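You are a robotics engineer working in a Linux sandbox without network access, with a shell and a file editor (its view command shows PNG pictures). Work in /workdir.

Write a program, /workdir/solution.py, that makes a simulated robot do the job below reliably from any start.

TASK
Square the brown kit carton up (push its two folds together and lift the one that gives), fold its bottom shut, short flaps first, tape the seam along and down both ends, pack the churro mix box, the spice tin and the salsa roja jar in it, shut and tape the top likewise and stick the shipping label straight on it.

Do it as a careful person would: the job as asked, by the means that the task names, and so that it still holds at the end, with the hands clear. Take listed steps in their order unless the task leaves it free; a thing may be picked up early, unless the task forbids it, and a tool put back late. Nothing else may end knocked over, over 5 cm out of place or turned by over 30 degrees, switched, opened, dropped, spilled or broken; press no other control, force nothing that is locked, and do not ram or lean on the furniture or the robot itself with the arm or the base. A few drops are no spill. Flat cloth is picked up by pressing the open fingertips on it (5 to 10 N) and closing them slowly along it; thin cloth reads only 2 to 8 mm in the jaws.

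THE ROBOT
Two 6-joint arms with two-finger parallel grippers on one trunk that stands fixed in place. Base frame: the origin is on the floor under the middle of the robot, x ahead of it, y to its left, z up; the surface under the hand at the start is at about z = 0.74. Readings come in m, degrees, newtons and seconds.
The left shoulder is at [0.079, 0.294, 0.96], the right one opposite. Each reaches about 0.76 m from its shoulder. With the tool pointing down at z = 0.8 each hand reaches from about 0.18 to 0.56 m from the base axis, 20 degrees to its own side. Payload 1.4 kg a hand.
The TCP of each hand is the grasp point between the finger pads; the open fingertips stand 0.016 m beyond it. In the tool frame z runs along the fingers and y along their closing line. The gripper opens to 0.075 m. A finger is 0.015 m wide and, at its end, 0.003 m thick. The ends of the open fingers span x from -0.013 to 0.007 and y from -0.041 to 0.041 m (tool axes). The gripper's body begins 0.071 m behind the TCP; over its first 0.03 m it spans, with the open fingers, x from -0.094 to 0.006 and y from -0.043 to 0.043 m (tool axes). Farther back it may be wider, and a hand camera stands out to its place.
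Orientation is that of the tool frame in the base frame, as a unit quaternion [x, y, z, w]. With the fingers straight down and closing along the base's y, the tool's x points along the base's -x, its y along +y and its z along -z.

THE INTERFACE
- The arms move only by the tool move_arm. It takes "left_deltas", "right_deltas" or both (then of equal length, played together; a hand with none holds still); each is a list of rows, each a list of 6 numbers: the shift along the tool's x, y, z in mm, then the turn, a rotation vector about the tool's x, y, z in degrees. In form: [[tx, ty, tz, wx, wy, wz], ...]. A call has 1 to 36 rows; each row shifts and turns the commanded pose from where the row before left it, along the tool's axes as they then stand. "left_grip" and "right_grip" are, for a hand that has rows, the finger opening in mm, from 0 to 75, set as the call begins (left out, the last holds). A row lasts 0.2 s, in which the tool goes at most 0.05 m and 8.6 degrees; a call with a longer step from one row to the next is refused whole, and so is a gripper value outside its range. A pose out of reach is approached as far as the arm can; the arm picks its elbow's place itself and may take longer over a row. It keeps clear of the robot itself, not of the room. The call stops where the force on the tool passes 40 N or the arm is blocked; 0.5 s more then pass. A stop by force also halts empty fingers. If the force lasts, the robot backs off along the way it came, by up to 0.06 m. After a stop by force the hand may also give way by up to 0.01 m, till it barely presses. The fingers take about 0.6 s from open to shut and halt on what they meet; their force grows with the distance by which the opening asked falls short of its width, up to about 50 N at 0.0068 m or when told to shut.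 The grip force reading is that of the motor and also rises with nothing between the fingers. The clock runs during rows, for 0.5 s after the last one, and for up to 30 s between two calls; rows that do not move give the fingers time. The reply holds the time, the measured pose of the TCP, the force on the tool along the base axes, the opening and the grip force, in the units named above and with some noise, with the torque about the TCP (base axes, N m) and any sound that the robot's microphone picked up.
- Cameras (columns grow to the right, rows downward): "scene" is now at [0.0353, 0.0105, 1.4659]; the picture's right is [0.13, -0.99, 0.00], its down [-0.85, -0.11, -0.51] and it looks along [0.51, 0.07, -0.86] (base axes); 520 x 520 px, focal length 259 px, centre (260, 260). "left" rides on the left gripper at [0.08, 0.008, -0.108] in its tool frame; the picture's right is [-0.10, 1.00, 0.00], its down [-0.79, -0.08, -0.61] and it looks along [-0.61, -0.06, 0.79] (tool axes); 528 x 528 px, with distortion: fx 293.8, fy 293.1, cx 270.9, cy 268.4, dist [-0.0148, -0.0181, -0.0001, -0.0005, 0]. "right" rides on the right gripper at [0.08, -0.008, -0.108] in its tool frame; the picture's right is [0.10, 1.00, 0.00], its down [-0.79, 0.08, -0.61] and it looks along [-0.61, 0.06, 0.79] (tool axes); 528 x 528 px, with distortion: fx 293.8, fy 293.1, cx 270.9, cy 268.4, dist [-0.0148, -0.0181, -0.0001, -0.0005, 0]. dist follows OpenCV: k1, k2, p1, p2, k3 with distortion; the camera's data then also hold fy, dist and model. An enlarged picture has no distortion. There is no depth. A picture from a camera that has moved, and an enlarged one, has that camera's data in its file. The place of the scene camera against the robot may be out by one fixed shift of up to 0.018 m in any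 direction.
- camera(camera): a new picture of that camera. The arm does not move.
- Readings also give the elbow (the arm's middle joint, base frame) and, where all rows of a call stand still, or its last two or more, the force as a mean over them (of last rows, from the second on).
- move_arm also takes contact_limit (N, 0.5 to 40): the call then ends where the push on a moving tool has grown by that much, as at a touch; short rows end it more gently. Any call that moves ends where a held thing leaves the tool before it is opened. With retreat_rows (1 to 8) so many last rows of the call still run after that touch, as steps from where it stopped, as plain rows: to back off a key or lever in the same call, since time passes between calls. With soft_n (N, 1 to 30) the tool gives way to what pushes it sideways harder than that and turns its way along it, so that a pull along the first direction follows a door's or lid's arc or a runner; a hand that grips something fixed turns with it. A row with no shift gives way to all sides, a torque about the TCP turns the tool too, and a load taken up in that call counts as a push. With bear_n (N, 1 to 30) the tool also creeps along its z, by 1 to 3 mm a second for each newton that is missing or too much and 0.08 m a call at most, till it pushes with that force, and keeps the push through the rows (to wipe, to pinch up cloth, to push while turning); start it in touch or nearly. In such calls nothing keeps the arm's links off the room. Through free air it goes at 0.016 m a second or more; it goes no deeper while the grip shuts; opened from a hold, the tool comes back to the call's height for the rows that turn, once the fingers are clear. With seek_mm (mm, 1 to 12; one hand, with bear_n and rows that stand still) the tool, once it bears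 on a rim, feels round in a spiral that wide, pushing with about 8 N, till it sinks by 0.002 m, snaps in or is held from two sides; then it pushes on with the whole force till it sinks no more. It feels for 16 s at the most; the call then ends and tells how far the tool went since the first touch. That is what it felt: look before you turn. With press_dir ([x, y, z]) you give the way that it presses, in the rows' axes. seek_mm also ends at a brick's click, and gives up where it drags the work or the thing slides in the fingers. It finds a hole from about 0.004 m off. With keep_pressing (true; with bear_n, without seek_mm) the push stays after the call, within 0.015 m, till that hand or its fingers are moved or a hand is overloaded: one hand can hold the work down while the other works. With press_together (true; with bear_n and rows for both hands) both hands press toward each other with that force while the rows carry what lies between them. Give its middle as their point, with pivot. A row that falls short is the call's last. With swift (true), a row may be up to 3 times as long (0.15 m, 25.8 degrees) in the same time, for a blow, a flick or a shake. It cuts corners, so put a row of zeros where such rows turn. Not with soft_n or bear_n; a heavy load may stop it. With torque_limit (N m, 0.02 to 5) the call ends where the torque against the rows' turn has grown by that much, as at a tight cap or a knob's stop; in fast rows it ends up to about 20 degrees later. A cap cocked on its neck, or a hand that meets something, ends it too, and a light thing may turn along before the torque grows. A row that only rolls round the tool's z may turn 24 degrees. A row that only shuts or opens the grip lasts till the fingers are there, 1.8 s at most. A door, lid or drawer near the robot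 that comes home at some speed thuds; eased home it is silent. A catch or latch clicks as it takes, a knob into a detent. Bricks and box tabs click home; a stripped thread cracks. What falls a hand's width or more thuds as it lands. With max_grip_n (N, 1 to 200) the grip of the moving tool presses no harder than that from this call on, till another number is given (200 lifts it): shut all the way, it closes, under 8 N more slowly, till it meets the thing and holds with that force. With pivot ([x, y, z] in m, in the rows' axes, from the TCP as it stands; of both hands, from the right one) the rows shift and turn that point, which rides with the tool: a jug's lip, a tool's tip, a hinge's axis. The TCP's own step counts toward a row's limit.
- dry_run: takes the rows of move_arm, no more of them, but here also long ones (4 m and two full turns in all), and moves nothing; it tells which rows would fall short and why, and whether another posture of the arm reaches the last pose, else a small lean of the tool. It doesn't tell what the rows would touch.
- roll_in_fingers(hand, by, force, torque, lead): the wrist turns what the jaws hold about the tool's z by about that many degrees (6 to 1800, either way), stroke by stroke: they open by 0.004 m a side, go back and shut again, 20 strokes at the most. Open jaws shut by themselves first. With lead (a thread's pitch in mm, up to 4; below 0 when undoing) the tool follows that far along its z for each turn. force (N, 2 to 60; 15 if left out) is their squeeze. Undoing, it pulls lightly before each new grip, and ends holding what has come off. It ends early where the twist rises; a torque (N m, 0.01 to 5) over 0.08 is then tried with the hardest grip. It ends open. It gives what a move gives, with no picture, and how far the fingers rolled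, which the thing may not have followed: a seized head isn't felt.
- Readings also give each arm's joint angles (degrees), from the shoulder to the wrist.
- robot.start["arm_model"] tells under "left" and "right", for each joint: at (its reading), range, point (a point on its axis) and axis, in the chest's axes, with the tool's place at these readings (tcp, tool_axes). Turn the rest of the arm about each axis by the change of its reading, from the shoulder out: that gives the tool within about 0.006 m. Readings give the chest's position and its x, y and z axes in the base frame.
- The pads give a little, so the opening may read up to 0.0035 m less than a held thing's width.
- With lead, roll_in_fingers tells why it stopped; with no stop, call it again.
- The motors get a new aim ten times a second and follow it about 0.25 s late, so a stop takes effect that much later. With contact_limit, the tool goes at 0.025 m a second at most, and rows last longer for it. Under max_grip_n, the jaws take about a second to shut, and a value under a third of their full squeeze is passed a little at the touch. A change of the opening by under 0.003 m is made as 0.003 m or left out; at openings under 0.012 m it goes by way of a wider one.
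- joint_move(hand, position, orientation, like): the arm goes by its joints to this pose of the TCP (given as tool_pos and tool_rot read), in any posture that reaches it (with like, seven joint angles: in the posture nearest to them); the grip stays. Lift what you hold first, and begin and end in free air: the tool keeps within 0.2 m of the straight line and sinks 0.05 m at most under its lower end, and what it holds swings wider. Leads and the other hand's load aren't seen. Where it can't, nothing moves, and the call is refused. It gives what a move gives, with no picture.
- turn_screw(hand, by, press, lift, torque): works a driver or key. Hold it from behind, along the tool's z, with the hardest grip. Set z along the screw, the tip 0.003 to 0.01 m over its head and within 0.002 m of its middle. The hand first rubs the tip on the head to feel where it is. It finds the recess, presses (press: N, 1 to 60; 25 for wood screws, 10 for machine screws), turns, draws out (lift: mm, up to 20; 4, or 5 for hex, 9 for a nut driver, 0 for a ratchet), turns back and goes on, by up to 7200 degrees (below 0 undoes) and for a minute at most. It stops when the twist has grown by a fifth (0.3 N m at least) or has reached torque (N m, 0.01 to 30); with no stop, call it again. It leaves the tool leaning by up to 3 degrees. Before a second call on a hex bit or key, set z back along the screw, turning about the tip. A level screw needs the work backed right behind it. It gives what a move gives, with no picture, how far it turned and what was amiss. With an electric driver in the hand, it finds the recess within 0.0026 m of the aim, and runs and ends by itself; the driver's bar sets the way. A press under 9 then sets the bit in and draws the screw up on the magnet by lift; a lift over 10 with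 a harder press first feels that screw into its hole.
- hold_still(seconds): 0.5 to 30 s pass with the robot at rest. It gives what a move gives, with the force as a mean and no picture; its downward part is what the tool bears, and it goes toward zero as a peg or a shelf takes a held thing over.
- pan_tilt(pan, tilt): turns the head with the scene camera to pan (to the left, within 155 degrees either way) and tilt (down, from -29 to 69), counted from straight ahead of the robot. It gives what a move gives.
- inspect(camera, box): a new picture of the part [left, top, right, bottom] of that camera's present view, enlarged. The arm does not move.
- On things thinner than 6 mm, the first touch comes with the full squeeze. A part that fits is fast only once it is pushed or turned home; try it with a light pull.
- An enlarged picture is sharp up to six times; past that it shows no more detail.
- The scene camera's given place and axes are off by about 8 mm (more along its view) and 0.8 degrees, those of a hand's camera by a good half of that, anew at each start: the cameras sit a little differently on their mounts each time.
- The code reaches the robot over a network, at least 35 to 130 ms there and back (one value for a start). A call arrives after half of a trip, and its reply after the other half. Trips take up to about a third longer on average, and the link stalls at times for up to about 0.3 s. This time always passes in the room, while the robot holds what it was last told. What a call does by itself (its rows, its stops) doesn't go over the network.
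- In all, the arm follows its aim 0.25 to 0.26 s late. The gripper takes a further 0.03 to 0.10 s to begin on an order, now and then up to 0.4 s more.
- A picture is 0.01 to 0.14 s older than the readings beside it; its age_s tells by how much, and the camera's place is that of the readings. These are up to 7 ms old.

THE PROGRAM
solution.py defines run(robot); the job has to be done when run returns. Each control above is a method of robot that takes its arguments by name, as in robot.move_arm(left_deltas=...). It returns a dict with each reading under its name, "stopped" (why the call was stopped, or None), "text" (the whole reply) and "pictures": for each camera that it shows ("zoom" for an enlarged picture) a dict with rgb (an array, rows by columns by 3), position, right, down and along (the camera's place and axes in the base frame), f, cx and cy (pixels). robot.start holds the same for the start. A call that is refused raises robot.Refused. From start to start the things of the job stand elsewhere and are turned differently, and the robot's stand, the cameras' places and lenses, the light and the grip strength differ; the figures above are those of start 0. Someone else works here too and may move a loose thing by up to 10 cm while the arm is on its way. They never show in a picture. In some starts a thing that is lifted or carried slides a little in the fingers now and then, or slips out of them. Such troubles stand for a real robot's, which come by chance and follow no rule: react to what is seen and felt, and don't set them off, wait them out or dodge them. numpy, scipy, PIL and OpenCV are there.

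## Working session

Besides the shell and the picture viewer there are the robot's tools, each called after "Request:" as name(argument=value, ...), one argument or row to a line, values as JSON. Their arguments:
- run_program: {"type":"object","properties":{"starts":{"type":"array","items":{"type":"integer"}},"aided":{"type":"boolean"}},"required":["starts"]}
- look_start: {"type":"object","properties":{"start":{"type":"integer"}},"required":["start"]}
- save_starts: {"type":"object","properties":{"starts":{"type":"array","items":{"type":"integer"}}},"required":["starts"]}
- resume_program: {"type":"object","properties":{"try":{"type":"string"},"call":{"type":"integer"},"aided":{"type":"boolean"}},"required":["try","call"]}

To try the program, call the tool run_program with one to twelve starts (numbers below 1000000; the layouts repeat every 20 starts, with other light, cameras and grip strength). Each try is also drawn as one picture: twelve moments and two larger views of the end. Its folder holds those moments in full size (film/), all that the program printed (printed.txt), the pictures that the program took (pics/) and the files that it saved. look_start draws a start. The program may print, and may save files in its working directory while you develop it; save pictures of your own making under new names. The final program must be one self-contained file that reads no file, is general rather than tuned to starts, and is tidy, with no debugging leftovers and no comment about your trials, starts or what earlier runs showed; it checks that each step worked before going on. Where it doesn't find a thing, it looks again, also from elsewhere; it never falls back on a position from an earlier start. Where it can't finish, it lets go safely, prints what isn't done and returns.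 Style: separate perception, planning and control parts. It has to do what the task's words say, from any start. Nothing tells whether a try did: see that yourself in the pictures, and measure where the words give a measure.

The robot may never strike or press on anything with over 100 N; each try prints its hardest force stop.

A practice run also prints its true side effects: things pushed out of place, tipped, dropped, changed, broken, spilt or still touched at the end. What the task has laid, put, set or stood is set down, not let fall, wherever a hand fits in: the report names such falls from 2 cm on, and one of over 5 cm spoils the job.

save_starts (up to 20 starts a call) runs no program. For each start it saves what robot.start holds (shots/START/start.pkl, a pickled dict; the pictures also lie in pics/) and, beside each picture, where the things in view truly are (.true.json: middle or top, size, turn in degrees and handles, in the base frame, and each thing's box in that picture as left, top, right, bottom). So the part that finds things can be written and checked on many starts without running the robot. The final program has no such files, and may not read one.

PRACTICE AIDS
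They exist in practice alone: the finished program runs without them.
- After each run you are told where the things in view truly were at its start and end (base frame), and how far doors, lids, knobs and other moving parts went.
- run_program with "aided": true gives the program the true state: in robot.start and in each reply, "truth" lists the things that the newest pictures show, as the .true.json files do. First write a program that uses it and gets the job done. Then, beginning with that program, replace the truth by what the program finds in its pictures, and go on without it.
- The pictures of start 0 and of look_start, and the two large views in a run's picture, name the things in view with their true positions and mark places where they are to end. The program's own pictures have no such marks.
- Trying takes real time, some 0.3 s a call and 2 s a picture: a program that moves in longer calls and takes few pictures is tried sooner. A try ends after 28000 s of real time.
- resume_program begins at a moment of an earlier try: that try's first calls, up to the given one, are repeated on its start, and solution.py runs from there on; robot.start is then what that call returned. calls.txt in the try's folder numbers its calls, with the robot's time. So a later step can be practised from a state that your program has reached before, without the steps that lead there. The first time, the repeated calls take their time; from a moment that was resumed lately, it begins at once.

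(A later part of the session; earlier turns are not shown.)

```bash
cd /workdir; cat dev/full.py; cat lib/harness.py | head -150; for s in 16 5; do echo "== $s"; cut -c1-220 runs/048_start$s/log.txt | head -40; done
```

```text
def body(robot): whole(robot)
"""dev harness: logging, checkpoints for resume"""
import os,re,sys,time,pickle,contextlib,traceback,glob
import numpy as np, cv2
from core import *
np.set_printoptions(precision=3,suppress=True,linewidth=200)
class Spy:
    def __init__(s,robot,n=0): s.r=robot;s.start=robot.start;s.Refused=robot.Refused;s.n=n;s.truth={};s.clock=0;s.see(robot.start)
    def see(s,rep):
        s.clock=rep.get('clock',s.clock)
        t=rep.get('truth') or []
        if isinstance(t,dict): t=t.get('things',[])
        for x in t: s.truth[x['name']]=x
    def __getattr__(s,name):
        f=getattr(s.r,name)
        def call(**k):
            try: rep=f(**k)
            finally: s.n+=1
            s.see(rep)
            if rep.get('stopped'): print('  !stopped',name,rep['stopped'])
            return rep
        return call
SPY=None;DRY=False
def start_no():
    m=re.search(r'start(\d+)',os.getcwd());return int(m.group(1)) if m else -1
def say(*a): print(f'[{SPY.n} {SPY.clock:.0f}s]',*a)
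def save(job,tag):
    r=job.rig.robot;job.rig.robot=None
    pickle.dump((job,SPY.n,SPY.truth),open(f'ck_{tag}.pkl','wb'));job.rig.robot=r
def load(path):
    job,SPY.n,SPY.truth=pickle.load(open(path,'rb'));job.rig.robot=SPY
    if not hasattr(job.rig,'routes'): job.rig.routes={h:[] for h in HANDS}
    if DRY:
        m=SPY.r;m.job=job;Bench.belief=lambda b:b.carton and b.carton.faces();rig=job.rig;m.T={h:rig.tool(h) for h in HANDS};m.th.update(job.poses);m.w=dict(rig.widths)
        for h,l in rig.loads.items(): m.held[h]=l and (l.name,l.T)
        rig.calibration=Calibration();rig.commanded=dict(m.T);rig.read(m.reply());rig.scene=m.start['pictures']['scene']
    elif 'left_tool_pos' in SPY.start: job.rig.read(SPY.start)
    return job
def snap(job,p,r=.2,tag=''):
    v=job.rig.view('scene',CORNERS*r*[1,1,.5]+p);cv2.imwrite(f'snap_{SPY.n:03d}{tag}.png',v.rgb[...,::-1]);return v
def tr(name,*keys):
    t=SPY.truth.get(name)
    return t and [t.get(k) for k in keys or ('centre','yaw','tilt')]
def flaps(end):
    return [SPY.truth.get(f'brown kit carton {w} {end} flap',{}).get('now') for w in WALLS]
def corner():
    for k,t in SPY.truth.items():
        if 'left wall' in k: return t['now']
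        if 'back wall' in k: return 180-t['now']
def main(robot,body):
    global SPY
    SPY=Spy(robot)
    with open('log.txt','w',buffering=1) as f, contextlib.redirect_stdout(f):
        try: body(SPY)
        except Exception: traceback.print_exc(limit=-4,file=f)
        say('end')
TRACE=None
def n0(v): return '['+' '.join('%.0f'%x if x is not None else '-' for x in v)+']'
def trace(job):
    """logs every move to trace.txt"""
    global TRACE,JOB
    JOB=job;keep_views()
    TRACE=open('trace.txt','a',buffering=1);send=Rig.send
    def logged(rig,commands,*a,**k):
        names=[f.name for f in traceback.extract_stack()[:-1] if f.name not in('send','logged','main','run','<module>')][-3:]
        try: send(rig,commands,*a,**k)
        finally:
            G=job.carton.ground[:3,:3] if job.carton else np.eye(3);t=''
            for h in commands:
                A=rig.aims[h];t+=f" {h[0].upper()} lag{n0((apply(rig.tool(h),A.at)-apply(A.T,A.at))@G*1e3)} F{n0(np.array(rig.reply[h+'_contact_force'])@G)} w{rig.widths[h]*1e3:.0f}"
            c=tr('brown kit carton');end='top' if job.carton and job.carton.stance==ON_BOTTOM else 'bottom'
            snd=' '.join(re.findall(r'[^.\n]*(?:heard|ound:|microphone)[^.\n]*',rig.reply['text']))
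            if c: t+=f" | {n0(np.array(c[0])*1e3)} {c[1]:.0f} {c[2]} c{corner() or 0:.0f} {n0(flaps(end))}"
            print(f"{SPY.n} {SPY.clock:.0f}s {'/'.join(names)}{t} {snd} {rig.reply['stopped'] or ''}",file=TRACE)
    Rig.send=logged
def hsnap(job,hand,tag='h'): cv2.imwrite(f'snap_{SPY.n+1:03d}{tag}.png',job.rig.view(hand).rgb[...,::-1])
def true_carton(job):
    t=tr('brown kit carton')
    if not t: return job.carton
    c=job.carton;yaw=c.place[2]+wrap(t[1]-c.place[2],180);p=np.array(t[0])[:2]
    n=heading(yaw+90)[:2];p=p+.077*n*np.sign((c.place[:2]-p)@n);return c.but(place=(p[0],p[1],yaw))
def true_gun(job):
    """corrects the load pose by the truth (gun not flat)"""
    rig=job.rig;g=SPY.truth['red tape gun'];T=rig.tool(RIGHT)@rig.loads[RIGHT].T;h,c=apply(inv(T),[g['handles'][0],g['centre']])
    a=unit([.094,.017,0]);b=unit(c-h);ax=np.cross(a,b);D=pose(h,turn(np.degrees(ax)));say('gun error',n0(h*1e3),n0(np.degrees(ax)));rig.loads[RIGHT].T=rig.loads[RIGHT].T@D
def look_at(hand,target,facing,solids,other,dist=(.45,.65)):
    r=np.random.default_rng(0);S=unit(r.normal(0,1,(20000,3)));S=S[(S@facing<-.25)&(S[:,2]<-.1)&(S[:,0]<.35)]
    P=np.array([placed(frame(s,unit(r.normal(0,1,3)))@frame(unit([-.7,0,.79]),X).T,EYE,target-r.uniform(*dist)*s) for s in S]);m=merit(hand,P[:,None],hand_balls(OPEN),solids,.03);P,S=P[m>.5],S[m>.5]
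    d=apart(arm_balls(hand,inverse(hand,P)[0],hand_balls(OPEN)),other);k=np.argmax(np.minimum(d,.05)*20-.5*np.abs(S@facing+.65));say('look',S[k],d[k]);return P[k]
def hzoom(job,hand,p,r):
    rig=job.rig
    if not hasattr(rig,'hv') or hand not in rig.hv: rig.hv={hand:rig.view(hand)}
    v=rig.hv[hand];v.readings=dict(rig.readings);v.T=rig.calibration.camera_pose(v);uv=v.project(np.array([p]))[0];d=np.linalg.norm(p-v.T[:3,3]);k=int(293*r/d);uv=np.clip(uv,k,527-k)
    pic=rig.robot.inspect(camera=hand,box=[int(uv[0]-k),int(uv[1]-k),int(uv[0]+k),int(uv[1]+k)])['pictures']['zoom'];cv2.imwrite(f'snap_{SPY.n:03d}h.png',pic['rgb'][...,::-1])
def watch(job):
    """logs the roller's steps"""
    for name in ('bear','glide','sight'):
        def wrapd(r,*a,f=getattr(Roller,name),name=name,**k):
            out=f(r,*a,**k);rig=r.rig;c=r.carton;G=rig.tool(RIGHT)@rig.loads[RIGHT].T;g=SPY.truth.get('red tape gun');t=''
            if g:
                tc=true_carton(job);h,m=np.array(g['handles'][0]),np.array(g['centre']);d=m-apply(G,[.094,.017,0]);t=n0(apply(inv(tc.lid),apply(G,ROLLER)+d+(d-(h-G[:3,3]))*1.4)*1e3)+' box'+n0((tc.place-c.place)*[1e3,1e3,1])
            say(name,np.round(a[-1] if name=='glide' else a,3),out,'at',n0(apply(inv(c.lid),apply(G,ROLLER)+r.error)*1e3),'true',t,'F',n0(rig.exerted(RIGHT)@c.lid[:3,:3]),'e',n0(r.error@c.lid[:3,:3]*1e3));return out
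        setattr(Roller,name,wrapd)
def ends(job):
    rig=job.rig;c=job.carton
    for h in HANDS:
        rig.travel({h:look_at(h,apply(c.lid,[-END*SIDE[h],0,-.02]),-SIDE[h]*c.lid[:3,0],job.room.without(),rig.body(OTHER[h]),(.25,.4))},{h:OPEN});hsnap(job,h,h[0]);job.rest(h)
    snap(job,c.lid[:3,3])

def keep_views():
    """saves each view with its pose and the truth, for offline vision work"""
    view=Rig.view
    def logged(rig,*a,**k):
        v=view(rig,*a,**k)
        if not DRY: pickle.dump((dict(camera=v.camera,T=v.T,K=v.K,dist=v.dist,mount=v.mount,readings=v.readings,clear=v.clear.astype(bool),png=cv2.imencode('.png',v.rgb)[1]),SPY.truth,
            [f.name for f in traceback.extract_stack()[:-1]][-4:],JOB and (JOB.carton,JOB.poses)),open(f'view_{SPY.n:03d}.pkl','wb'))
        return v
    Rig.view=logged
JOB=None
def get_view(path):
    d,truth,names,state=pickle.load(open(path,'rb'));K=d['K']
    v=View(d['camera'],dict(rgb=cv2.imdecode(d['png'],1),f=K[0,0],fy=K[1,1],cx=K[0,2],cy=K[1,2],dist=d['dist']),d['T'])
    v.clear=d['clear'].astype(np.float32);v.mount=d['mount'];v.readings=d['readings'];v.truth=truth;v.names=names;v.state=state;return v

TN={BOX:BOX,TIN:TIN,JAR:JAR,GUN:'red tape gun',LABEL:'shipping label'}
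def true_place(job):
    """true place of the carton in the program's convention, and its tilt"""
    t=tr('brown kit carton')
    if not t: return None
    if t[0][2]<.76: return np.array([*t[0][:2],t[1]])
    if job.carton.stance==LYING: return np.array([*t[0][:2],job.carton.place[2]+wrap(t[1]-job.carton.place[2],180)])
    return true_carton(job).place
def spy_on(job):
    """logs failures, sightings and picks"""
    def wrap_(cls,name,after):
        f=getattr(cls,name)
        def g(s,*a,**k):
            out=f(s,*a,**k);after(s,out,*a);return out
        setattr(cls,name,g)
    def sighted(b,out,*a):
        c,fit=out;t=true_place(b);who=[f.name for f in traceback.extract_stack()[:-2] if f.name not in('g','attempt','see_carton','main','body','run','<module>','h')][-2:]
        say(' see','/'.join(who),'%.2f'%fit,c.stance[:9],n0(c.place*[1e3,1e3,1]),'c%.0f'%c.corner,n0([*c.short,*c.long]),'err',t is not None and n0((c.place-t)*[1e3,1e3,1]),'c%.0f'%(corner() or 0),n0(flaps('top' if c.stance==ON_BOTTOM else 'bottom')))
        if 'expect_carton' in who and not DRY:
            for h in HANDS: b.rig.view(h)
    def confirmed(b,out,name,*a):
        t=SPY.truth.get(TN[name]);p=place_of(b.poses[name]) if name in b.poses else np.zeros(3)
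        say(' confirm',name[:5],out,n0(p*[1e3,1e3,1]),t and n0([*((p[:2]-(t['handles'][0] if name==GUN else t['centre'])[:2])*1e3),wrap(p[2]-t['yaw'],180)*(name!=JAR)]))
    wrap_(Bench,'sight_carton',sighted);wrap_(Bench,'confirm',confirmed);wrap_(Bench,'find',lambda b,o,n,*a:confirmed(b,'found',n))
    init=Failure.__init__
    def failed(e,*a):
        init(e,*a);who=[f.name for f in traceback.extract_stack()[:-1] if f.name not in('g','attempt','main','body','run','<module>','send','logged')][-4:]
== 16
[21 20s]  confirm churr True [433 100 -44] [-6 5 -0]
[21 20s]  confirm spice True [559 256 -13] [-9 4 -1]
[21 20s]  confirm salsa True [417 307 -80] [-7 4 -0]
[21 20s]  confirm tape  True [489 -518 12] [-1 6 2]
[21 20s]  confirm label True [657 181 -90] [-8 6 0]
[21 20s] DONE 0 finding the things
[24 40s]  confirm churr True [433 99 -44] [-6 4 0]
[33 52s]  confirm churr True [495 389 -30] [-11 6 -0]
[35 56s]  see slide_flat/expect_carton 0.92 lying [523 -77 -94] c2 [0 0 0 0] err [-5 6 0] c2 [0 -0 0 0]
[40 63s]  see square_up/slide_flat 0.97 lying [494 -81 -101] c2 [0 0 0 0] err [-5 6 1] c2 [-0 -0 0 0]
[42 66s]  see break_open/expect_carton 0.96 lying [494 -81 -102] c2 [0 0 0 0] err [-5 6 0] c2 [-0 -0 0 0]
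[52 86s]  see square_up/square 0.69 lying [496 -63 -103] c89 [0 0 0 0] err [-4 6 0] c89 [0 -0 0 0]
[52 86s] DONE 1 squaring the carton
[55 96s]  see lead/expect_carton 0.69 lying [495 -64 -103] c90 [0 0 0 0] err [-5 5 0] c89 [0 -0 0 0]
[63 106s]  see roll_up/lead 0.71 on its op [450 -38 -78] c93 [-0 1 1 3] err [-3 2 1] c86 [-0 -0 1 0]
[63 106s] DONE 2 standing it bottom up
[66 111s]  confirm tape  True [501 -520 11] [11 4 1]
  !stopped move_arm stopped in row 1 (right hand): the held thing left the tool; the commanded pose is now the measured one
[70 116s] FAIL move_gun/carry/put/travel stopped in row 1 (right hand): the held thing left the tool; the commanded pose is now the measured one
[74 120s]  see whole/recover 0.78 on its op [451 -39 -78] c94 [-0 1 1 4] err [-3 1 1] c86 [-0 -0 1 0]
[77 120s]  confirm tape  found [487 -530 10] [-1 7 2]
[79 125s]  confirm tape  True [497 -532 9] [9 5 1]
[88 136s]  confirm tape  True [519 -508 59] [9 5 1]
[90 139s]  see crease_short_flaps/expect_carton 0.76 on its op [451 -39 -78] c94 [-0 3 1 5] err [-3 1 1] c86 [-0 -0 1 0]
[103 153s]  see fold_short_flaps/crease_short_flaps 0.72 on its op [450 -39 -79] c93 [47 44 -2 2] err [-4 2 -0] c87 [-2 41 -2 45]
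[105 155s]  see overbend_short_flaps/expect_carton 0.71 on its op [450 -39 -79] c93 [47 44 -2 2] err [-4 2 -0] c87 [-2 41 -2 45]
[116 172s]  see fold_short_flaps/overbend_short_flaps 0.74 on its op [449 -38 -79] c92 [84 92 -2 2] err [-4 4 1] c87 [-2 96 -2 95]
[119 178s]  see lead/expect_carton 0.74 on its op [450 -39 -79] c93 [30 83 -2 2] err [-3 3 1] c87 [-2 96 -2 95]
[127 186s]  see shift/lead 0.50 on its op [458 -162 -83] c91 [78 92 -2 2] err [-2 5 -0] c88 [-0 89 -1 87]
[129 191s]  see shut_long_flaps/expect_carton 0.59 on its op [459 -165 -83] c92 [72 89 -2 3] err [-2 3 -0] c88 [-0 89 -1 87]
[149 214s] FAIL _run_code/whole/seal/shut_long_flaps the long flaps do not lie flat
[155 223s]  see whole/recover 0.68 on its op [477 -178 -93] c88 [70 91 50 3] err [-1 8 -0] c92 [1 89 35 88]
[157 229s]  see lead/expect_carton 0.70 on its op [477 -178 -94] c88 [35 81 50 3] err [-1 8 -1] c92 [1 89 35 88]
[165 237s]  see shift/lead 0.39 on its op [466 -170 -86] c88 [19 91 52 3] err [6 3 -3] c87 [-0 89 35 87]
[167 241s]  see shift/lead 0.68 on its op [461 -170 -84] c91 [66 91 49 3] err [0 4 -1] c87 [-0 89 35 87]
[169 246s]  see shut_long_flaps/expect_carton 0.50 on its op [460 -171 -84] c91 [41 87 49 3] err [-0 2 -1] c87 [-0 89 35 87]
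[188 268s] FAIL _run_code/whole/seal/shut_long_flaps the long flaps do not lie flat
  !stopped move_arm stopped in row 6 (left hand): the held thing left the tool; the commanded pose is now the measured one
[194 277s]  see whole/recover 0.64 on its op [489 -154 -77] c88 [82 88 51 2] err [2 5 -1] c87 [2 89 53 91]
[196 282s]  see lead/expect_carton 0.65 on its op [489 -153 -78] c87 [73 88 51 2] err [2 6 -2] c87 [2 89 53 91]
== 5
[19 17s]  confirm churr True [547 10 -88] [-1 -2 -1]
[19 17s]  confirm spice True [462 18 -84] [-2 -0 -0]
[19 17s]  confirm salsa True [495 109 -93] [-0 -3 -0]
[19 17s]  confirm tape  True [547 -680 0] [-8 2 0]
[19 17s]  confirm label True [704 2 -63] [-3 -3 -0]
[19 17s] DONE 0 finding the things
[22 38s]  confirm salsa False [495 109 -93] [-2 -56 -0]
[28 44s]  confirm salsa found [493 168 -88] [-4 3 -0]
[30 48s]  confirm salsa True [493 165 -89] [-4 0 -0]
[39 60s]  confirm salsa True [496 266 -8] [-5 4 -0]
[41 64s]  confirm spice True [462 20 -85] [-2 2 -1]
[50 76s]  confirm spice True [408 246 -90] [-4 3 -1]
[52 78s]  confirm churr True [544 18 -89] [-4 6 -2]
[61 91s]  confirm churr True [567 183 -0] [-7 2 -0]
[63 94s]  see slide_flat/expect_carton 0.83 lying [516 -215 -65] c2 [0 0 0 0] err [-3 -0 -0] c2 [0 -0 0 0]
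[68 102s]  see square_up/slide_flat 0.83 lying [491 -118 -104] c2 [0 0 0 0] err [-3 0 -0] c2 [0 -0 0 0]
[70 105s]  see break_open/expect_carton 0.92 lying [492 -118 -105] c2 [0 0 0 0] err [-2 0 -1] c2 [0 -0 0 0]
[80 125s]  see square_up/square 0.60 lying [481 -102 -108] c90 [0 0 0 0] err [-3 -2 -0] c89 [1 -0 0 0]
[80 125s] DONE 1 squaring the carton
[83 133s]  see lead/expect_carton 0.69 lying [479 -102 -108] c90 [0 0 0 0] err [-5 -2 -0] c89 [1 -0 0 0]
[91 143s]  see roll_up/lead 0.31 on its op [457 -51 -69] c94 [-1 1 0 0] err [-1 -7 -1] c87 [1 -0 1 0]
[93 147s]  see roll_up/lead 0.78 on its op [455 -45 -68] c93 [5 -2 0 0] err [-3 -1 -0] c87 [1 -0 1 0]
[93 147s] DONE 2 standing it bottom up
[95 150s]  confirm tape  True [560 -687 1] [5 -5 1]
[97 153s] FAIL carry/take/stroke/command a pose is out of the right arm's reach
[99 155s] FAIL recover/let_go/put/travel a pose is out of the right arm's reach
[100 157s] FAIL recover/let_go/put/travel a pose is out of the right arm's reach
[101 158s] FAIL recover/let_go/put/travel a pose is out of the right arm's reach
Traceback (most recent call last):
  File "/workdir/lib/core.py", line 2215, in let_go
    self.put(hand, self.poses[load.name])
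    ~~~~~~~~^^^^^^^^^^^^^^^^^^^^^^^^^^^^^
  File "/workdir/lib/core.py", line 2166, in put
    rig.travel({hand: shifted(at, (.04 if load.name == GUN else .02) * Z)})
    ~~~~~~~~~~^^^^^^^^^^^^^^^^^^^^^^^^^^^^^^^^^^^^^^^^^^^^^^^^^^^^^^^^^^^^^
  File "/workdir/lib/core.py", line 1908, in travel
    raise Failure(f"a pose is out of the {hand} arm's reach")
core.Failure: a pose is out of the right arm's reach
[102 158s] FAIL whole/let_go/put/travel a pose is out of the right arm's reach
Traceback (most recent call last):
```

```bash
cd /workdir; cat dev/y4.py; sed -n 150,200p lib/harness.py; cat build.sh dd; cat src/58_places.py src/90_run.py src/75_roller.py
```

```text
def body(robot):
    b=load('/workdir/runs/035_start16/ck_1.pkl')
    b.places=Places(b.carton.but(corner=FLAT),b.table,b.fixtures(),b.room.solids[GUN]);say(b.places.squaring,b.places.turning,b.places.upright(b.carton,b.fixtures())[1])
    save(b,'x');whole(robot,'ck_x.pkl',2,11)
        init(e,*a);who=[f.name for f in traceback.extract_stack()[:-1] if f.name not in('g','attempt','main','body','run','<module>','send','logged')][-4:]
        if who[-1]!='find_route': say('FAIL','/'.join(who),str(a[0])[:110])
    Failure.__init__=failed
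def whole(robot,resume=None,first=0,last=99):
    Bench.belief=lambda b:b.carton and b.carton.faces()
    b=load(resume) if resume else Job(robot)
    trace(b);watch(b);spy_on(b)
    if DRY: robot.r.job=b
    try:
        for k,step in list(enumerate(b.steps()))[first:last]:
            b.attempt(*step[1:]);say('DONE',k,step[0]);save(b,str(k))
            if k in(3,8,9) and not DRY: snap(b,b.carton.lid[:3,3],.16)
    except Failure: traceback.print_exc(limit=-3,file=sys.stdout)
    if last==99:
        b.let_go()
        if GUN in b.homes: b.return_gun()
        b.let_go()
        if b.carton.stance==ON_BOTTOM and not DRY: ends(b)
    return b
#!/bin/sh
/workdir/mk.sh
( echo "import sys; sys.path.insert(0,'/workdir/lib')"; echo "from harness import *"; cat $1; echo; echo "def run(robot): main(robot, body)" ) > /workdir/solution.py
#!/bin/sh
# dry runs, two at a time; prints failures and totals
cd /workdir; ./build.sh ${SCRIPT:-dev/full.py}
printf '%s\n' "$@" | xargs -P2 -I{} sh -c 'timeout 400 python dry.py {} > /tmp/d{}.txt 2>&1'
for s in "$@"; do grep -E "${PAT:-^==|FAIL|Error|core.py|False \[|found}" /tmp/d$s.txt | cut -c1-170 | head -${N:-12}; done


# ======================================================================================
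# Planning: where on the table each part of the job is done
# ======================================================================================

DRIFT = np.array([0, .01, -4])  # of the carton's place as it is squared


def plan_with(plan, *arguments, solids, gun):
    """A plan that keeps off the gun if it can."""
    result, score = plan(*arguments, solids + gun)
    return result if score > .1 else plan(*arguments, solids)[0]


def standing_sweep(lying, goal, solids, gun):
    hand, poses = plan_with(plan_standing, lying, goal, solids=solids, gun=gun)
    return Swept([(hand, poses, LEADING_GAP)], [lying, goal, lying.but(place=goal.place)])


def laying_sweep(start, lying, solids, gun):
    poses, lengthwise, width = plan_with(plan_turning, start, lying, -90, solids=solids, gun=gun)
    return Swept([(hand, [shifted(T, -SIDE[hand] * off * along) for T, along in zip(poses[hand], lengthwise) for off in (0, .03)],
                   width * (hand == LEFT)) for hand in HANDS], [start, lying])


class Places:
    """The carton's places for each part of the job, and what is swept over before and after the bottom is taped."""

    def __init__(self, flat, table, solids, gun):
        front, self.flat = table[0], flat.place
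        self.taping = np.array([max(.425, front + .105), -.165, -82])
        self.labelling = [self.taping, self.taping + [0, -.035, 17], self.taping + [0, -.06, 0], self.taping + [0, .08, 0]]
        packings = [Carton((x, y, -90), ON_BOTTOM) for y in (-.035, -.06, -.01) for x in {max(x, front + .1) for x in (.4, .37)}]
        self.packing = max(packings, key=lambda carton: 5 * roominess(carton) + carton.place[0] / 100
                           + min(clearance(surface_points(carton.faces()), 0, solids[1:]), .055)).place
        self.folding = [self.taping, self.taping + [0, .07, -3], self.packing]

        def turning_over(place):
            lying = Carton(place, short=90, long=90)
            scores = plan_turning(lying.but(stance=ON_FLAPS), lying, -90, solids)[1], self.upright(lying, solids)[1]
            return min(*scores, .4) - 3 * lying.off(self.taping)

        shifts = [(0, 0, 0), (0, 0, -8), (0, .03, -4), (0, -.035, -8), (-.03, -.035, -10), (-.03, -.065, -14), (0, -.07, -12)]
        self.turning = max((np.maximum(self.taping + shift, [front + .1, -1, -180]) for shift in shifts), key=turning_over)

        def ranked(places, obstacles, cost):
            plans = [(score - 1.5 * flat.off(place) - .1 * (flat.off(place) > 0) - cost(place), np.array(place), styles, score)
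                     for place, (styles, score) in zip(places, plan_squaring(places, table, obstacles))]
            return sorted(plans, key=lambda plan: -plan[0])

        def unwieldy(place):
            return -np.mean([np.clip(self.upright(Carton(place + shift), solids)[1], -1, .5) for shift in (DRIFT, [-.015, 0, 4])])

        grid = itertools.product(np.arange(.37, .51, .03), np.arange(-.17, .02, .03), (-102, -95, -88))
        best = ranked([flat.place, *grid], solids, lambda place: np.maximum(np.subtract(place, [.43, -.08, -96]) * [-4, 4, .03], 0).sum())[:16]
        costs = {tuple(plan[1]): unwieldy(plan[1]) for plan in best}
        plans = ranked(list(costs), solids, lambda place: costs[place] + .4) + ranked(list(costs), solids + gun, costs.get)
        rank, self.squaring, styles, self.squaring_score = max(plans, key=lambda plan: plan[0])
        if rank < -3:
            raise Failure("there is no place to square the carton")
        self.early = Swept([(hand, poses, 0) for hand, poses in squaring_strokes(flat.but(place=self.squaring), styles).items()],
                           [flat.but(place=place) for place in np.linspace(flat.place, self.squaring, 5)])
        lying = Carton(self.squaring + DRIFT)
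        self.early += standing_sweep(lying, self.upright(lying, solids)[0], solids, gun) + Swept(cartons=[Carton(self.taping, ON_FLAPS)])
        self.late = self.turning_over_sweep(solids, [])

    def upright(self, lying, solids):
        """Where best to stand the lying carton on its far end, and the score for that."""
        others = [(self.packing[0], y, yaw) for y, yaw in ((-.1, -80), (-.04, -78), (-.1, -70), (-.16, -75), (-.05, -68))]
        plans = []
        for place in [self.taping if lying.loose else self.packing, *others]:
            goal = Carton(place, ON_FLAPS if lying.loose else ON_BOTTOM)
            plans.append((goal, plan_standing(lying, goal, solids)[1] - .15 * bool(plans)))
            if plans[-1][1] > .55:
                break
        return max(plans, key=lambda plan: plan[1])

    def turning_over_sweep(self, solids, gun):
        lying = Carton(self.turning, short=90, long=90)
        return (laying_sweep(lying.but(stance=ON_FLAPS), lying, solids, gun) + standing_sweep(lying, self.upright(lying, solids)[0], solids, gun)
                + Swept(cartons=[Carton(self.packing, ON_BOTTOM)]))


def run(robot):
    job = Job(robot)
    steps = job.steps()
    try:
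        while steps:
            job.attempt(*steps[0][1:])
            steps.pop(0)
    except (Failure, robot.Refused) as failure:
        print(f"Stopped because {failure}. Not done:", "; ".join(step[0] for step in steps))
    for ending in (job.let_go, job.return_gun, job.let_go):
        try:
            ending()
        except (Failure, robot.Refused) as failure:
            print(f"Could not tidy up: {failure}")


# ======================================================================================
# Control: the tape gun's roller
# ======================================================================================

LAYING = 6.5  # the force with which tape is rolled on


class Roller:
    """Guides the roller along the tape's way. Sight and touch tell by how much it is off its reckoned place."""

    def __init__(self, rig, carton):
        self.rig, self.carton = rig, carton
        self.error, self.doubt = np.zeros(3), .012 ** 2 * np.eye(3)
        self.drag = 0.

    def learn(self, direction, value, noise):
        gain = self.doubt @ direction / (direction @ self.doubt @ direction + noise ** 2)
        self.error = self.error + gain * (value - self.error @ direction)
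        self.doubt = self.doubt - np.outer(gain, direction @ self.doubt)

    def sight(self):
        """Measures the gun with the scene camera; false if its hub is hidden."""
        gun = self.rig.tool(RIGHT) @ self.rig.loads[RIGHT].T
        view = self.rig.view("scene", apply(gun, HUB) + .06 * CORNERS, bare=[RIGHT])
        values, directions, fit = find_hub(view, gun)
        if fit > SURE:
            for direction, value in zip(directions, values):
                self.learn(direction, value, .002)
        return fit > SURE

    def aim(self, along, elevation, off=0., force=0., drag=0.):
        gun, push = on_seam(self.carton, along, elevation, off)
        held = self.rig.loads[RIGHT].T
        way = np.cross(push, gun[:3, 2])
        return Aim(shifted(gun, -self.error) @ inv(held), force * push + drag * way, apply(held, ROLLER))

    def glide(self, *steps, speed=.12):
        """Takes the roller through places (along, elevation, off) without pressing."""
        self.rig.stroke({RIGHT: [self.aim(*step) for step in steps]}, speed=speed)

    def bear(self, along, elevation, force=LAYING, rolling=True):
        """Rolls to the place under the force, or comes down on it; true if tape was heard to run."""
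        rig = self.rig
        rig.stroke({RIGHT: [self.aim(along, elevation, 0, force, rolling * self.drag)]}, speed=.1)
        gun, push = on_seam(self.carton, along, elevation)
        exerted = rig.exerted(RIGHT)
        self.doubt = self.doubt + .003 ** 2 * np.outer(push, push)
        if exerted @ push > 1.5:
            self.learn(push, (self.error + rig.lag(RIGHT)) @ push, .001)
        self.drag = np.clip(exerted @ np.cross(push, gun[:3, 2]), -1.5, 2.5)
        return rig.heard("rip")

    def stick(self, start, end, elevation):
        """Presses tape on a wall and rolls it on; true if it took."""
        ran = self.bear(start, elevation, rolling=False)
        if not ran:
            ran = self.bear(start, elevation, LAYING + 1.5, rolling=False)
        return self.bear(end, elevation) or ran
```

```bash
cd /workdir; cat src/35_find.py; sed -n 1,122p src/20_things.py
```

```text
# ======================================================================================
# Perception: finding the things
# ======================================================================================

COLOURS = {BOX: "teal", TIN: "warm lump", JAR: "warm lump", GUN: "warm", LABEL: "white"}
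TELLTALES = {BOX: ("teal", .06), TIN: ("orange", .055), JAR: ("red", .04), GUN: ("orange", .1), LABEL: ("white", .08)}


def thing_faces(name, place):
    return apply(resting(name, *place), SHAPES[name][0])


def flat_carton_faces(place):
    return Carton(place, corner=FLAT).faces()


def fit_thing(views, name, guess, spread):
    """The place (x, y, yaw) of a thing near a guess, and how well it fits, from 0 to 1."""
    colour = COLOURS[name]
    place, covered = search_place(all_over(views, thing_faces(name, (0, 0, 0))), colour, guess, spread)
    place, share, count = fit_edges(views, lambda v: thing_faces(name, v), colour, place, (.01, .01, 10), (.008, .004))
    return place, share * min(1, count / 12) * ramp(covered, .5, .8)


def find_thing(views, name, allowed):
    """Looks for a thing wherever allowed(x, y) holds."""
    telltale, size = TELLTALES[name]
    plan = colour_map(views, telltale, SHAPES[name][1]) * allowed(GRID[..., 0], GRID[..., 1])
    best = None, 0
    for x, y in peaks(plan, size, 3):
        if name == GUN:
            guesses = [((x, y, 0) - rot(Z, yaw) @ ROLL + yaw * Z, (.03, .03, 15)) for yaw in range(-180, 180, 20)]
            handle = all_over(views, thing_faces(GUN, (0, 0, 0))[:6])
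            guess, spread = guesses[coverage(handle, "red", np.array([g for g, _ in guesses])).argmax()]
        else:
            guess, spread = (x, y, -90), (.02, .02, 0 if name == JAR else 90)
        best = max(best, fit_thing(views, name, guess, spread), key=lambda found: found[1])
    return best


def find_hub(view, gun):
    """How far the hub of the gun with about this pose lies off, across the line of sight, and how well it fits."""
    disc = apply(gun, drum(HUB_RADIUS, 0, HUB, 24)[24:])
    across = frame(apply(gun, HUB) - view.T[:3, 3], X)[:, :2].T
    rings = apply(gun, [HUB + share * HUB_RADIUS * heading(a) for share in (.5, .85, 1.25) for a in range(0, 360, 15)])
    shifts = np.array(list(itertools.product(np.arange(-.036, .037, .003), repeat=2)))
    paint, clear = view.look("red", rings + (shifts @ across)[:, None])
    start = shifts[((2 * paint - 1) * clear * np.repeat([1, 1, -1], 24)).sum(1).argmax()]
    middle = apply(gun, HUB)
    values, share, count = fit_edges([view], lambda v: middle + (disc - middle) * v[2] + v[:2] @ across, "red",
                                     [*start, 1], (.01, .01, .01), (.006, .004))
    return values[:2], across, share * min(1, count / 12)


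def play(carton):
    """The angles of the carton that may differ from what is believed, and by about how much."""
    if carton.corner == FLAT:
        return {}
    if carton.stance == LYING or carton.long.min() > 45:
        return dict(corner=7 if carton.loose else 1.5)
    return dict(corner=4 if carton.loose else 1.5, short=10 if carton.short.min() > 15 else 2, long=2)


def fit_carton(views, guess, spread):
    """The carton near a guess and how well it fits."""
    free = play(guess)
    sizes = [np.size(getattr(guess, name)) for name in free]

    def model(values):
        parts = np.split(values[3:], np.cumsum(sizes)[:-1])
        return guess.but(place=values[:3], **{name: part.squeeze()[()] for name, part in zip(free, parts)})

    values = np.concatenate([guess.place] + [np.ravel(getattr(guess, name)) for name in free])
    stages = [((.012, .03, .06), spread)] if spread[0] > .03 else []
    for depths, spread in stages + [((.004, .01, .02), np.minimum(spread, (.025, .025, 10)))]:
        probes = [around_outline(view, model(values).faces(), values[:3], depths) for view in views]
        values[:3], covered = search_place(probes, "card", values[:3], spread, 4, 300)
    values, share, count = fit_edges(views, lambda v: model(v).faces(), "card", values,
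                                     np.r_[.01, .01, 4, np.repeat(list(free.values()), sizes)], (.009, .006, .004))
    return model(values), share * min(1, count / 60) * ramp(covered, .55, .7)


def find_flat_carton(views):
    plan = colour_map(views, "card", TABLE + .01) * (GRID[..., 1] < .2)
    fits = [fit_carton(views, Carton((x, y + .075, -90), corner=FLAT), (.08, .08, 50)) for x, y in peaks(plan, .25, 2)]
    return max(fits, key=lambda found: found[1], default=(None, 0))


def find_table(views):
    """The table top's front, left and right edge."""
    wood = colour_map(views, "wood", TABLE) > .5
    rows, columns = np.flatnonzero(wood.sum(1) > .3 / GRID_STEP), np.flatnonzero(wood.sum(0) > .15 / GRID_STEP)
    if not len(rows) or not len(columns):
        raise Failure("the table is not to be seen")
    return GRID[rows[0], 0, 0], GRID[0, columns[-1], 1], GRID[0, columns[0], 1]


def find_leaflet(views, behind):
    """The place of the foot of the leaflet that leans behind the given point; x runs along the foot."""
    xs, half = np.linspace(-1, 1, 25), LEAFLET_SIZE[0] / 2
    sheet = [(x * (half - .005), h * sin(LEAFLET_LEAN), TABLE + h * cos(LEAFLET_LEAN)) for x in xs for h in (.006, .015, .03)]
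    table = [(x * half, -d, TABLE) for x in xs for d in (.006, .018)]
    table += [(side * (half + d), y, TABLE) for side in (-1, 1) for d in (.01, .025, .04) for y in (0, .01, .02)]
    wanted = np.arange(len(sheet) + len(table)) < len(sheet)
    probes = [(view, np.array(sheet + table), wanted) for view in views]
    return search_place(probes, "white", (behind[0] + .3, behind[1], -90), (.17, .25, 30), 6, 1500)


def on_table(table):
    front, left, right = table
    return lambda x, y: (x > front - .02) & (x < front + .55) & (y > right) & (y < left + .02)


def whereabouts(name, carton, table):
    """Where a thing is looked for at first: the tape gun right of the carton, the rest left of it."""
    front, left, right = table
    return on_table((front, carton[1], right) if name == GUN else (front, left, carton[1] - .1))


# ======================================================================================
# The things of the job
# ======================================================================================

TABLE = .74

# Carton frame: origin in the middle, x along the seam, y toward the top flaps, z toward the back wall.
LENGTH, BREADTH, BOARD, FLAP = .22, .15, .0037, .075
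LONG_HINGE, SHORT_HINGE = .0507, .047
END = LENGTH / 2 + BOARD
FLANK = BREADTH / 2 + BOARD
LID = LONG_HINGE + BOARD
WALLS = "front", "right", "back", "left"


def carton_panels(corner=90., folds=None):
    """Outer faces (n, 4, 3) of the four walls, then the flaps; folds maps (end, wall) to a flap's angle."""
    slant = BREADTH / 2 * np.array([cos(corner), 0, sin(corner)])
    posts = [-LENGTH / 2 * X - slant, LENGTH / 2 * X - slant, LENGTH / 2 * X + slant, -LENGTH / 2 * X + slant]
    walls, flaps = [], []
    for k, wall in enumerate(WALLS):
        along = unit(posts[(k + 1) % 4] - posts[k])
        out = np.cross(Y, along)
        a, b = posts[k], posts[(k + 1) % 4]
        hinge = (SHORT_HINGE if k % 2 else LONG_HINGE) * Y
        walls.append(np.array([a - hinge, b - hinge, b + hinge, a + hinge]) + BOARD * out)
        a, b = a + .0035 * along, b - .0035 * along
        for end in (-1, 1):
            angle = (folds or {}).get((end, wall), 0)
            reach = FLAP * (end * Y * cos(angle) - out * sin(angle))
            face = BOARD * (out * cos(angle) + end * Y * sin(angle))
            flaps.append(np.array([a, b, b + reach, a + reach]) + end * hinge + face)
    return np.array(walls + flaps)


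FLAT = 2.  # the corner angle of the carton as it is delivered
LYING, ON_FLAPS, ON_BOTTOM = "lying", "on its open flaps", "on its shut bottom"
SHORT, LONG = ("left", "right"), ("front", "back")


class Carton:
    """The carton on the table. Lying, its place is that of its front wall; standing, end 1 is whichever is up.

    short and long are the angles of the flaps at end 1, base is that of all flaps at the other end.
    """

    def __init__(self, place, stance=LYING, corner=90., short=0., long=0., base=0.):
        self.place, self.stance, self.corner = np.array(place, float), stance, corner
        self.short, self.long = np.broadcast_to(short, 2), np.broadcast_to(long, 2)
        self.base = 90. if stance == ON_BOTTOM else base
        self.loose = self.base < 45 and self.long.min() < 45
        self.ground = planar(*place, TABLE)  # x along the seam, to the robot's right
        if stance == LYING:
            self.T = self.ground @ pose(BOARD * Z + BREADTH / 2 * np.array([cos(corner), 0, sin(corner)]))
        else:
            self.T = self.ground @ pose((LID if stance == ON_BOTTOM else LONG_HINGE + FLAP) * Z, rot(X, 90))
        self.lid = planar(*place, self.T[2, 3] + LONG_HINGE)

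    def but(self, **changes):
        state = {name: getattr(self, name) for name in ("place", "stance", "corner", "short", "long", "base")}
        return Carton(**{**state, **changes})

    def faces(self):
        folds = {(1, wall): angle for wall, angle in zip(SHORT + LONG, (*self.short, *self.long))}
        folds.update({(-1, wall): self.base for wall in WALLS})
        return apply(self.T, carton_panels(self.corner, folds))

    def off(self, place):
        """How far it is from a place; a degree counts as two millimetres."""
        return np.linalg.norm((self.place - place) * [1, 1, .002])


def block(size, middle=(0, 0, 0)):
    """The faces of a box."""
    faces = [(0, 1, 3, 2), (4, 5, 7, 6), (0, 1, 5, 4), (2, 3, 7, 6), (0, 2, 6, 4), (1, 3, 7, 5)]
    return (CORNERS * size / 2 + middle)[np.array(faces)]


def drum(radius, height, middle=(0, 0, 0), sides=16):
    """An upright cylinder made of rectangles."""
    rim = np.array([radius * heading(360 * k / sides) for k in range(sides)]) + middle
    a, b, up = rim, np.roll(rim, -1, 0), height / 2 * Z
    lid = np.stack([a, b, np.roll(a, sides // 2, 0), np.roll(b, sides // 2, 0)], 1)[:sides // 2] + up
    return np.concatenate([np.stack([a - up, b - up, b + up, a + up], 1), lid])


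BOX, TIN, JAR, GUN, LABEL, LEAFLET = "churro mix box", "spice tin", "salsa roja jar", "tape gun", "label", "leaflet"
GOODS = {BOX: np.array([.105, .052, .038]), TIN: np.array([.08, .05, .032]), JAR: np.array([.054, .054, .041])}

# Gun frame: origin in the middle of the handle, x toward the roller, y toward the roll's side.
ROLLER, ROLLER_RADIUS = np.array([.235, -.035, 0]), .012
ROLL, ROLL_RADIUS = np.array([.132, .026, 0]), .055
HUB, HUB_RADIUS = ROLL + .025 * Z, .036  # the red disc in the roll

# Label frame: y along the long side; the end at -y overhangs the feeder.
LABEL_SIZE = np.array([.076, .114, 0])
FEEDER_SIZE, FEEDER_MIDDLE = np.array([.12, .118, .075]), np.array([0, .026, -.0375])

LEAFLET_SIZE, LEAFLET_LEAN = (.42, .3), 15

# What each thing looks like (faces in its own frame), and the height of that frame when it rests.
SHAPES = {
    BOX: (block(GOODS[BOX] - .0015), TABLE + .019),
    TIN: (block(GOODS[TIN] - [.002, .002, .005]), TABLE + .016),
    JAR: (drum(.0265, .037, .001 * Z), TABLE + .0205),
    GUN: (np.concatenate([block(np.array([.128, .021, .03]), .007 * X), drum(ROLL_RADIUS, .046, ROLL)]), TABLE + .029),
    LABEL: (block(LABEL_SIZE)[4:5], TABLE + .075),
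}


def resting(name, x, y, yaw):
    return planar(x, y, yaw, SHAPES[name][1])


def place_of(T):
    return np.array([T[0, 3], T[1, 3], azimuth(T[:3, 0])])


def gripped_width(name):
    return (.022 if name == GUN else GOODS[name][1]) - .001
```

```bash
cd /workdir; cat src/30_vision.py
```

```text
# ======================================================================================
# Perception: pictures, colours and model fitting
# ======================================================================================

def ramp(value, zero, one):
    return np.clip((value - zero) / (one - zero), 0, 1)


def sample(image, uv):
    """Picture values at points (..., 2), interpolated."""
    flat = (uv.reshape(-1, 2) - .5).astype(np.float32)
    flat = np.concatenate([flat, np.zeros((-len(flat) % 256, 2), np.float32)]).reshape(-1, 256, 2)
    values = cv2.remap(image, flat, None, cv2.INTER_LINEAR)
    return values.reshape((-1,) + image.shape[2:])[:uv.size // 2].reshape(uv.shape[:-1] + image.shape[2:])


def closed(paint):
    """Paints over print and other fine marks."""
    return cv2.morphologyEx(paint, cv2.MORPH_CLOSE, cv2.getStructuringElement(cv2.MORPH_ELLIPSE, (11, 11)))


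def rounded(paint):
    """Fills the holes and bays that glare leaves in each patch."""
    filled = np.zeros(paint.shape, np.uint8)
    for outline in cv2.findContours((paint > .5).astype(np.uint8), cv2.RETR_EXTERNAL, cv2.CHAIN_APPROX_SIMPLE)[0]:
        cv2.fillConvexPoly(filled, cv2.convexHull(outline), 1)
    return np.maximum(paint, cv2.erode(filled, np.ones((3, 3), np.uint8)))


def picture_pose(picture):
    return pose(picture["position"], frame(picture["along"], np.array(picture["right"])))


class View:
    """A picture with its camera's pose, its colour channels and the parts that the robot hides."""

    def __init__(self, camera, picture, T):
        self.camera, self.T, self.rgb = camera, T, picture["rgb"]
        self.K = np.array([[picture["f"], 0, picture["cx"]], [0, picture.get("fy", picture["f"]), picture["cy"]],
                           [0, 0, 1.]])
        self.dist = np.array(picture.get("dist", np.zeros(5)), float)
        log = np.log(cv2.GaussianBlur(self.rgb.astype(np.float32), (0, 0), .8) + 4)
        self.light, self.green, self.blue = log[..., 1], log[..., 1] - log[..., 0], log[..., 2] - log[..., 1]
        self.clear = np.ones(self.light.shape, np.float32)
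        self.paints = {}

    def project(self, points):
        p = (points - self.T[:3, 3]) @ self.T[:3, :3]
        n = p[..., :2] / np.maximum(p[..., 2:], 1e-3)
        r = np.minimum((n * n).sum(-1, keepdims=True), 2.2)
        return n * (1 + self.dist[0] * r + self.dist[1] * r * r) * np.diag(self.K)[:2] + self.K[:2, 2]

    def rays(self, uv):
        n = cv2.undistortPoints(np.array(uv, float).reshape(-1, 1, 2), self.K, self.dist).reshape(-1, 2)
        return np.c_[n, np.ones(len(n))] @ self.T[:3, :3].T

    def distance(self, points):
        return np.linalg.norm(points - self.T[:3, 3], axis=-1)

    def hide(self, middles, radii):
        """Marks what lies behind these balls as unseen."""
        depth = (middles - self.T[:3, 3]) @ self.T[:3, 2]
        for uv, d, r in zip(self.project(middles), depth, radii):
            if d > r + .01 and np.abs(uv).max() < 3000:
                cv2.circle(self.clear, tuple(int(c) for c in uv), int(self.K[0, 0] * (r + .004) / d) + 3, 0, -1)

    def paint(self, colour):
        """How far each pixel has the named colour, from 0 to 1."""
        if colour not in self.paints:
            self.paints[colour] = self.mix(colour).astype(np.float32)
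        return self.paints[colour]

    def mix(self, colour):
        green, blue = self.green, self.blue
        if colour == "brown":
            return ramp(green, -.08, -.16) * ramp(green, -.6, -.5) * ramp(blue, -.14, -.22) * ramp(blue, -.75, -.6)
        if colour == "wood":
            return self.paint("brown") * ramp(green, -.17, -.23)
        if colour == "orange":
            return ramp(green, -.45, -.65) * ramp(blue, -.6, -.9)
        if colour == "red":
            return ramp(green, -.55, -.85) * ramp(blue, -.75, -.5)
        if colour == "warm":
            return closed(np.maximum(ramp(green, -.43, -.7), ramp(blue, -.54, -.8)))
        if colour == "warm lump":
            return rounded(self.paint("warm"))
        if colour == "teal":
            return rounded(closed(ramp(green, -.1, .3)))
        brown = self.paint("brown") * self.clear
        level = np.median(self.light[brown > .9]) if (brown > .9).any() else 4.5
        if colour == "white":
            raw = ramp(self.light - level, -.3, .7) * ramp(green + blue, -.6, -.4)
            return cv2.morphologyEx(raw, cv2.MORPH_CLOSE, np.ones((9, 9)))
        hue = cv2.GaussianBlur(self.hue(), (0, 0), 1.5)
        wood = np.percentile(hue[brown > .9], 25) if (brown > .9).any() else 0
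        return brown * ramp(hue - wood, .02, .06)

    def hue(self):
        return self.green - .7 * self.blue

    def look(self, colour, points):
        """The paint at these points and whether they are seen."""
        uv = self.project(points)
        return sample(self.paint(colour), uv), sample(self.clear, uv)

    def channels(self, colour):
        """The channels in which the edges of a thing of this colour show, scaled alike."""
        if colour != "card":
            return self.paint(colour)[..., None].repeat(2, -1) * 1.5
        if "edges" not in self.paints:
            self.paints["edges"] = np.dstack([self.light / .25, self.hue() / .09, self.blue / .2])
        return self.paints["edges"]


def nearest_hits(origin, targets, faces):
    """How far along each ray (1 is its target) the first rectangle is met."""
    corner, u, v = faces[:, 0], faces[:, 1] - faces[:, 0], faces[:, 3] - faces[:, 0]
    normal, d = np.cross(u, v), targets - origin
    t = ((corner - origin) * normal).sum(-1) / (d @ normal.T + 1e-15)
    p = origin + t[..., None] * d[:, None] - corner
    a, b = (p * u).sum(-1) / (u * u).sum(-1), (p * v).sum(-1) / (v * v).sum(-1)
    return np.where((np.abs(a - .5) <= .5) & (np.abs(b - .5) <= .5) & (t > 0), t, np.inf).min(1)


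def surface_points(faces):
    """Points all over the faces, out to just short of their edges."""
    spacing = np.sqrt(np.linalg.norm(np.cross(faces[:, 1] - faces[:, 0], faces[:, 3] - faces[:, 0]), axis=1).sum() / 100)
    points = []
    for corner, b, _, d in faces:
        u, v = (np.linspace(.002, n - .002, 2 + int(n / spacing))[:, None] * unit(side)
                for side in (b - corner, d - corner) for n in [np.linalg.norm(side)])
        points.append((corner + u[:, None] + v).reshape(-1, 3))
    return np.concatenate(points)


class Edges:
    """The places in a view at which the edges of a model were found."""

    def __init__(self, view, faces, colour, reach):
        self.view = view
        corners = faces.reshape(-1, 3)
        first = np.arange(len(corners))
        second, behind = first // 4 * 4 + (first + 1) % 4, first // 4 * 4 + (first + 3) % 4
        spacing = .014 if colour == "card" else .008
        counts = np.maximum(1, np.linalg.norm(corners[second] - corners, axis=1) / spacing).astype(int)
        self.first, self.second = first.repeat(counts), second.repeat(counts)
        self.share = np.concatenate([(np.arange(n) + .5) / n for n in counts])[:, None]
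        points = self.points(faces)
        along = unit(corners[self.second] - corners[self.first])
        inward = unit(corners[behind] - corners).repeat(counts, 0)
        uv = view.project(points)
        tangent = unit(view.project(points + .001 * along) - uv + 1e-9)
        self.normal = tangent[:, ::-1] * [1, -1]
        depth = ((view.project(points + .001 * inward) - uv) * self.normal).sum(1)
        self.normal *= -np.sign(depth)[:, None]
        scale = view.K[0, 0] / view.distance(points)
        eye = view.T[:3, 3]
        usable = np.abs(depth) > .00025 * scale
        usable &= (1 - nearest_hits(eye, points + .002 * inward, faces)) * view.distance(points) < .002
        outside = eye + view.rays(uv + self.normal * .003 * scale[:, None])
        beyond = nearest_hits(eye, outside, faces)
        if colour == "card":
            flush = np.abs(unit(outside - eye) * np.minimum(beyond, 9)[:, None] * np.linalg.norm(outside - eye, axis=1)[:, None]
                           + eye - points)
            usable &= (flush * np.abs(np.cross(along, inward))).sum(1) > .001
        else:
            usable &= np.isinf(beyond)
        self.found, strength = self.search(uv, tangent, colour, reach * np.maximum(scale, 500))
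        usable &= strength >= 0
        self.expected = usable.sum()
        keep = usable & (strength > .12)
        for name in ("first", "second", "share", "normal", "found"):
            setattr(self, name, getattr(self, name)[keep])
        self.scale = np.minimum(scale[keep], 1000) / scale[keep]

    def points(self, faces):
        corners = faces.reshape(-1, 3)
        return corners[self.first] * (1 - self.share) + corners[self.second] * self.share

    def search(self, uv, tangent, colour, reach):
        """Along each normal, the step away from the face's own colour; its strength is -1 where unseen."""
        span = int(min(reach.max(), 30)) + 4
        steps = np.arange(-span, span + 1.)
        line = uv[:, None] + steps[:, None] * self.normal[:, None]
        profile = np.mean([sample(self.view.channels(colour), line + k * tangent[:, None]) for k in (-2, 0, 2)], 0)
        slope = np.zeros(line.shape[:2])
        slope[:, 1:-1] = np.linalg.norm(profile[:, 2:] - profile[:, :-2], axis=-1) / 2
        own = sample(self.view.paint("brown" if colour == "card" else colour), line - 3 * self.normal[:, None])
        peak = (slope >= np.roll(slope, 1, 1)) & (slope >= np.roll(slope, -1, 1)) & (own > .6)
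        if colour == "card":
            inner = np.median([np.roll(profile, k, 1) for k in (5, 7, 9)], 0)
            change = np.linalg.norm(np.roll(profile, -1, 1) - inner, axis=-1)
            peak &= change > np.linalg.norm(np.roll(profile, 2, 1) - inner, axis=-1) + .2
        clear = sample(self.view.clear, line)
        near = np.abs(steps) <= reach[:, None]
        score = np.minimum(slope, .4) * peak * near * clear * np.exp(-(steps / reach[:, None]) ** 2)
        rows, k = np.arange(len(uv)), np.clip(score.argmax(1), 1, 2 * span - 1)
        before, at, after = slope[rows, k - 1], slope[rows, k], slope[rows, k + 1]
        offset = steps[k] + np.clip((before - after) / (2 * (before - 2 * at + after) - 1e-9), -.5, .5)
        strength = np.where(clear[:, span - 3:span + 4].min(1) > .5, at * (score[rows, k] > 0), -1)
        return uv + offset[:, None] * self.normal, strength

    def misfit(self, faces):
        """About the millimetres by which each place lies off the model's edge."""
        return ((self.view.project(self.points(faces)) - self.found) * self.normal).sum(1) * self.scale


def fit_edges(views, model, colour, start, spread, reaches=(.012, .007, .004)):
    """Fits model(values) -> faces to the views; gives the values, the share of edges met and their count."""
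    values, spread = np.array(start, float), np.array(spread, float)
    for reach in reaches:
        edges = [Edges(view, model(values), colour, reach) for view in views]

        def misfit(v):
            faces = model(v)
            return np.concatenate([e.misfit(faces) for e in edges] + [(v - start) / spread])

        values = least_squares(misfit, values, x_scale=spread, loss="cauchy", f_scale=250 * reach, max_nfev=12).x
    met = (np.abs(misfit(values)[:-len(values)]) < 2).sum()
    return values, met / max(1, sum(e.expected for e in edges)), met


def coverage(probes, colour, places):
    """For each place (x, y, yaw): how well the probes (view, points, whether the colour is wanted), set there, agree."""
    c, s = cos(places[:, 2:]), sin(places[:, 2:])
    hit, seen = 0, 0
    for view, points, wanted in probes:
        world = np.stack([places[:, :1] + c * points[:, 0] - s * points[:, 1],
                          places[:, 1:2] + s * points[:, 0] + c * points[:, 1], 0 * c + points[:, 2]], -1)
        paint, clear = view.look(colour, world)
        hit, seen = hit + (np.where(wanted, paint, 1 - paint) * clear).sum(1), seen + clear.sum(1)
    doubt = .2 * max(len(points) for _, points, _ in probes)
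    return (hit + doubt / 2) / (seen + doubt)


def all_over(views, faces):
    """Probes for the whole surface of a model."""
    points = surface_points(faces)
    return [(view, points, True) for view in views]


def around_outline(view, faces, place, depths):
    """A probe on both sides of the outline of a model that stands at the place."""
    eye = view.T[:3, 3]
    starts, ends = faces.reshape(-1, 3), np.roll(faces, -1, 1).reshape(-1, 3)
    counts = np.maximum(1, np.linalg.norm(ends - starts, axis=1) / .022).astype(int)
    share = np.concatenate([(np.arange(n) + .5) / n for n in counts])[:, None]
    along = (ends - starts).repeat(counts, 0)
    points = starts.repeat(counts, 0) + share * along
    across = unit(np.cross(points - eye, along))
    on_outline = np.not_equal(*(np.isfinite(nearest_hits(eye, points + side * .005 * across, faces)) for side in (-1, 1)))
    points = np.concatenate([(points + side * depth * across)[on_outline] for depth in depths for side in (-1, 1)])
    return view, apply(inv(planar(*place, 0)), points), np.isfinite(nearest_hits(eye, points, faces))


def search_place(probes, colour, start, spread, rounds=5, count=250):
    """The place near start at which the probes agree best with the colour."""
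    random = np.random.default_rng(0)
    best, spread = np.array(start, float), np.array(spread, float)
    for _ in range(rounds):
        places = np.vstack([best, best + random.uniform(-1, 1, (count, 3)) * spread])
        scores = coverage(probes, colour, places)
        best, spread = places[scores.argmax()], spread * .45
    return best, scores.max()


GRID_STEP = .005
GRID = np.stack(np.meshgrid(np.arange(.15, 1., GRID_STEP), np.arange(-1., .65, GRID_STEP), [0.], indexing="ij"), -1)[:, :, 0]


def colour_map(views, colour, height):
    """The colour's share over the room's plan, at this height."""
    looks = [view.look(colour, GRID + height * Z) for view in views]
    return sum(paint * clear for paint, clear in looks) / (sum(clear for _, clear in looks) + .01)


def peaks(plan, size, count):
    """Where patches of about this size stand out most."""
    n = round(size / GRID_STEP) // 2 * 2 + 1
    score = cv2.blur(plan, (n, n)) - cv2.blur(plan, (3 * n, 3 * n))
    found = []
    for _ in range(count):
        i, j = np.unravel_index(score.argmax(), score.shape)
        if score[i, j] > .08:
            found.append(GRID[i, j, :2])
        cv2.circle(score, (int(j), int(i)), n, -1, -1)
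    return found
```

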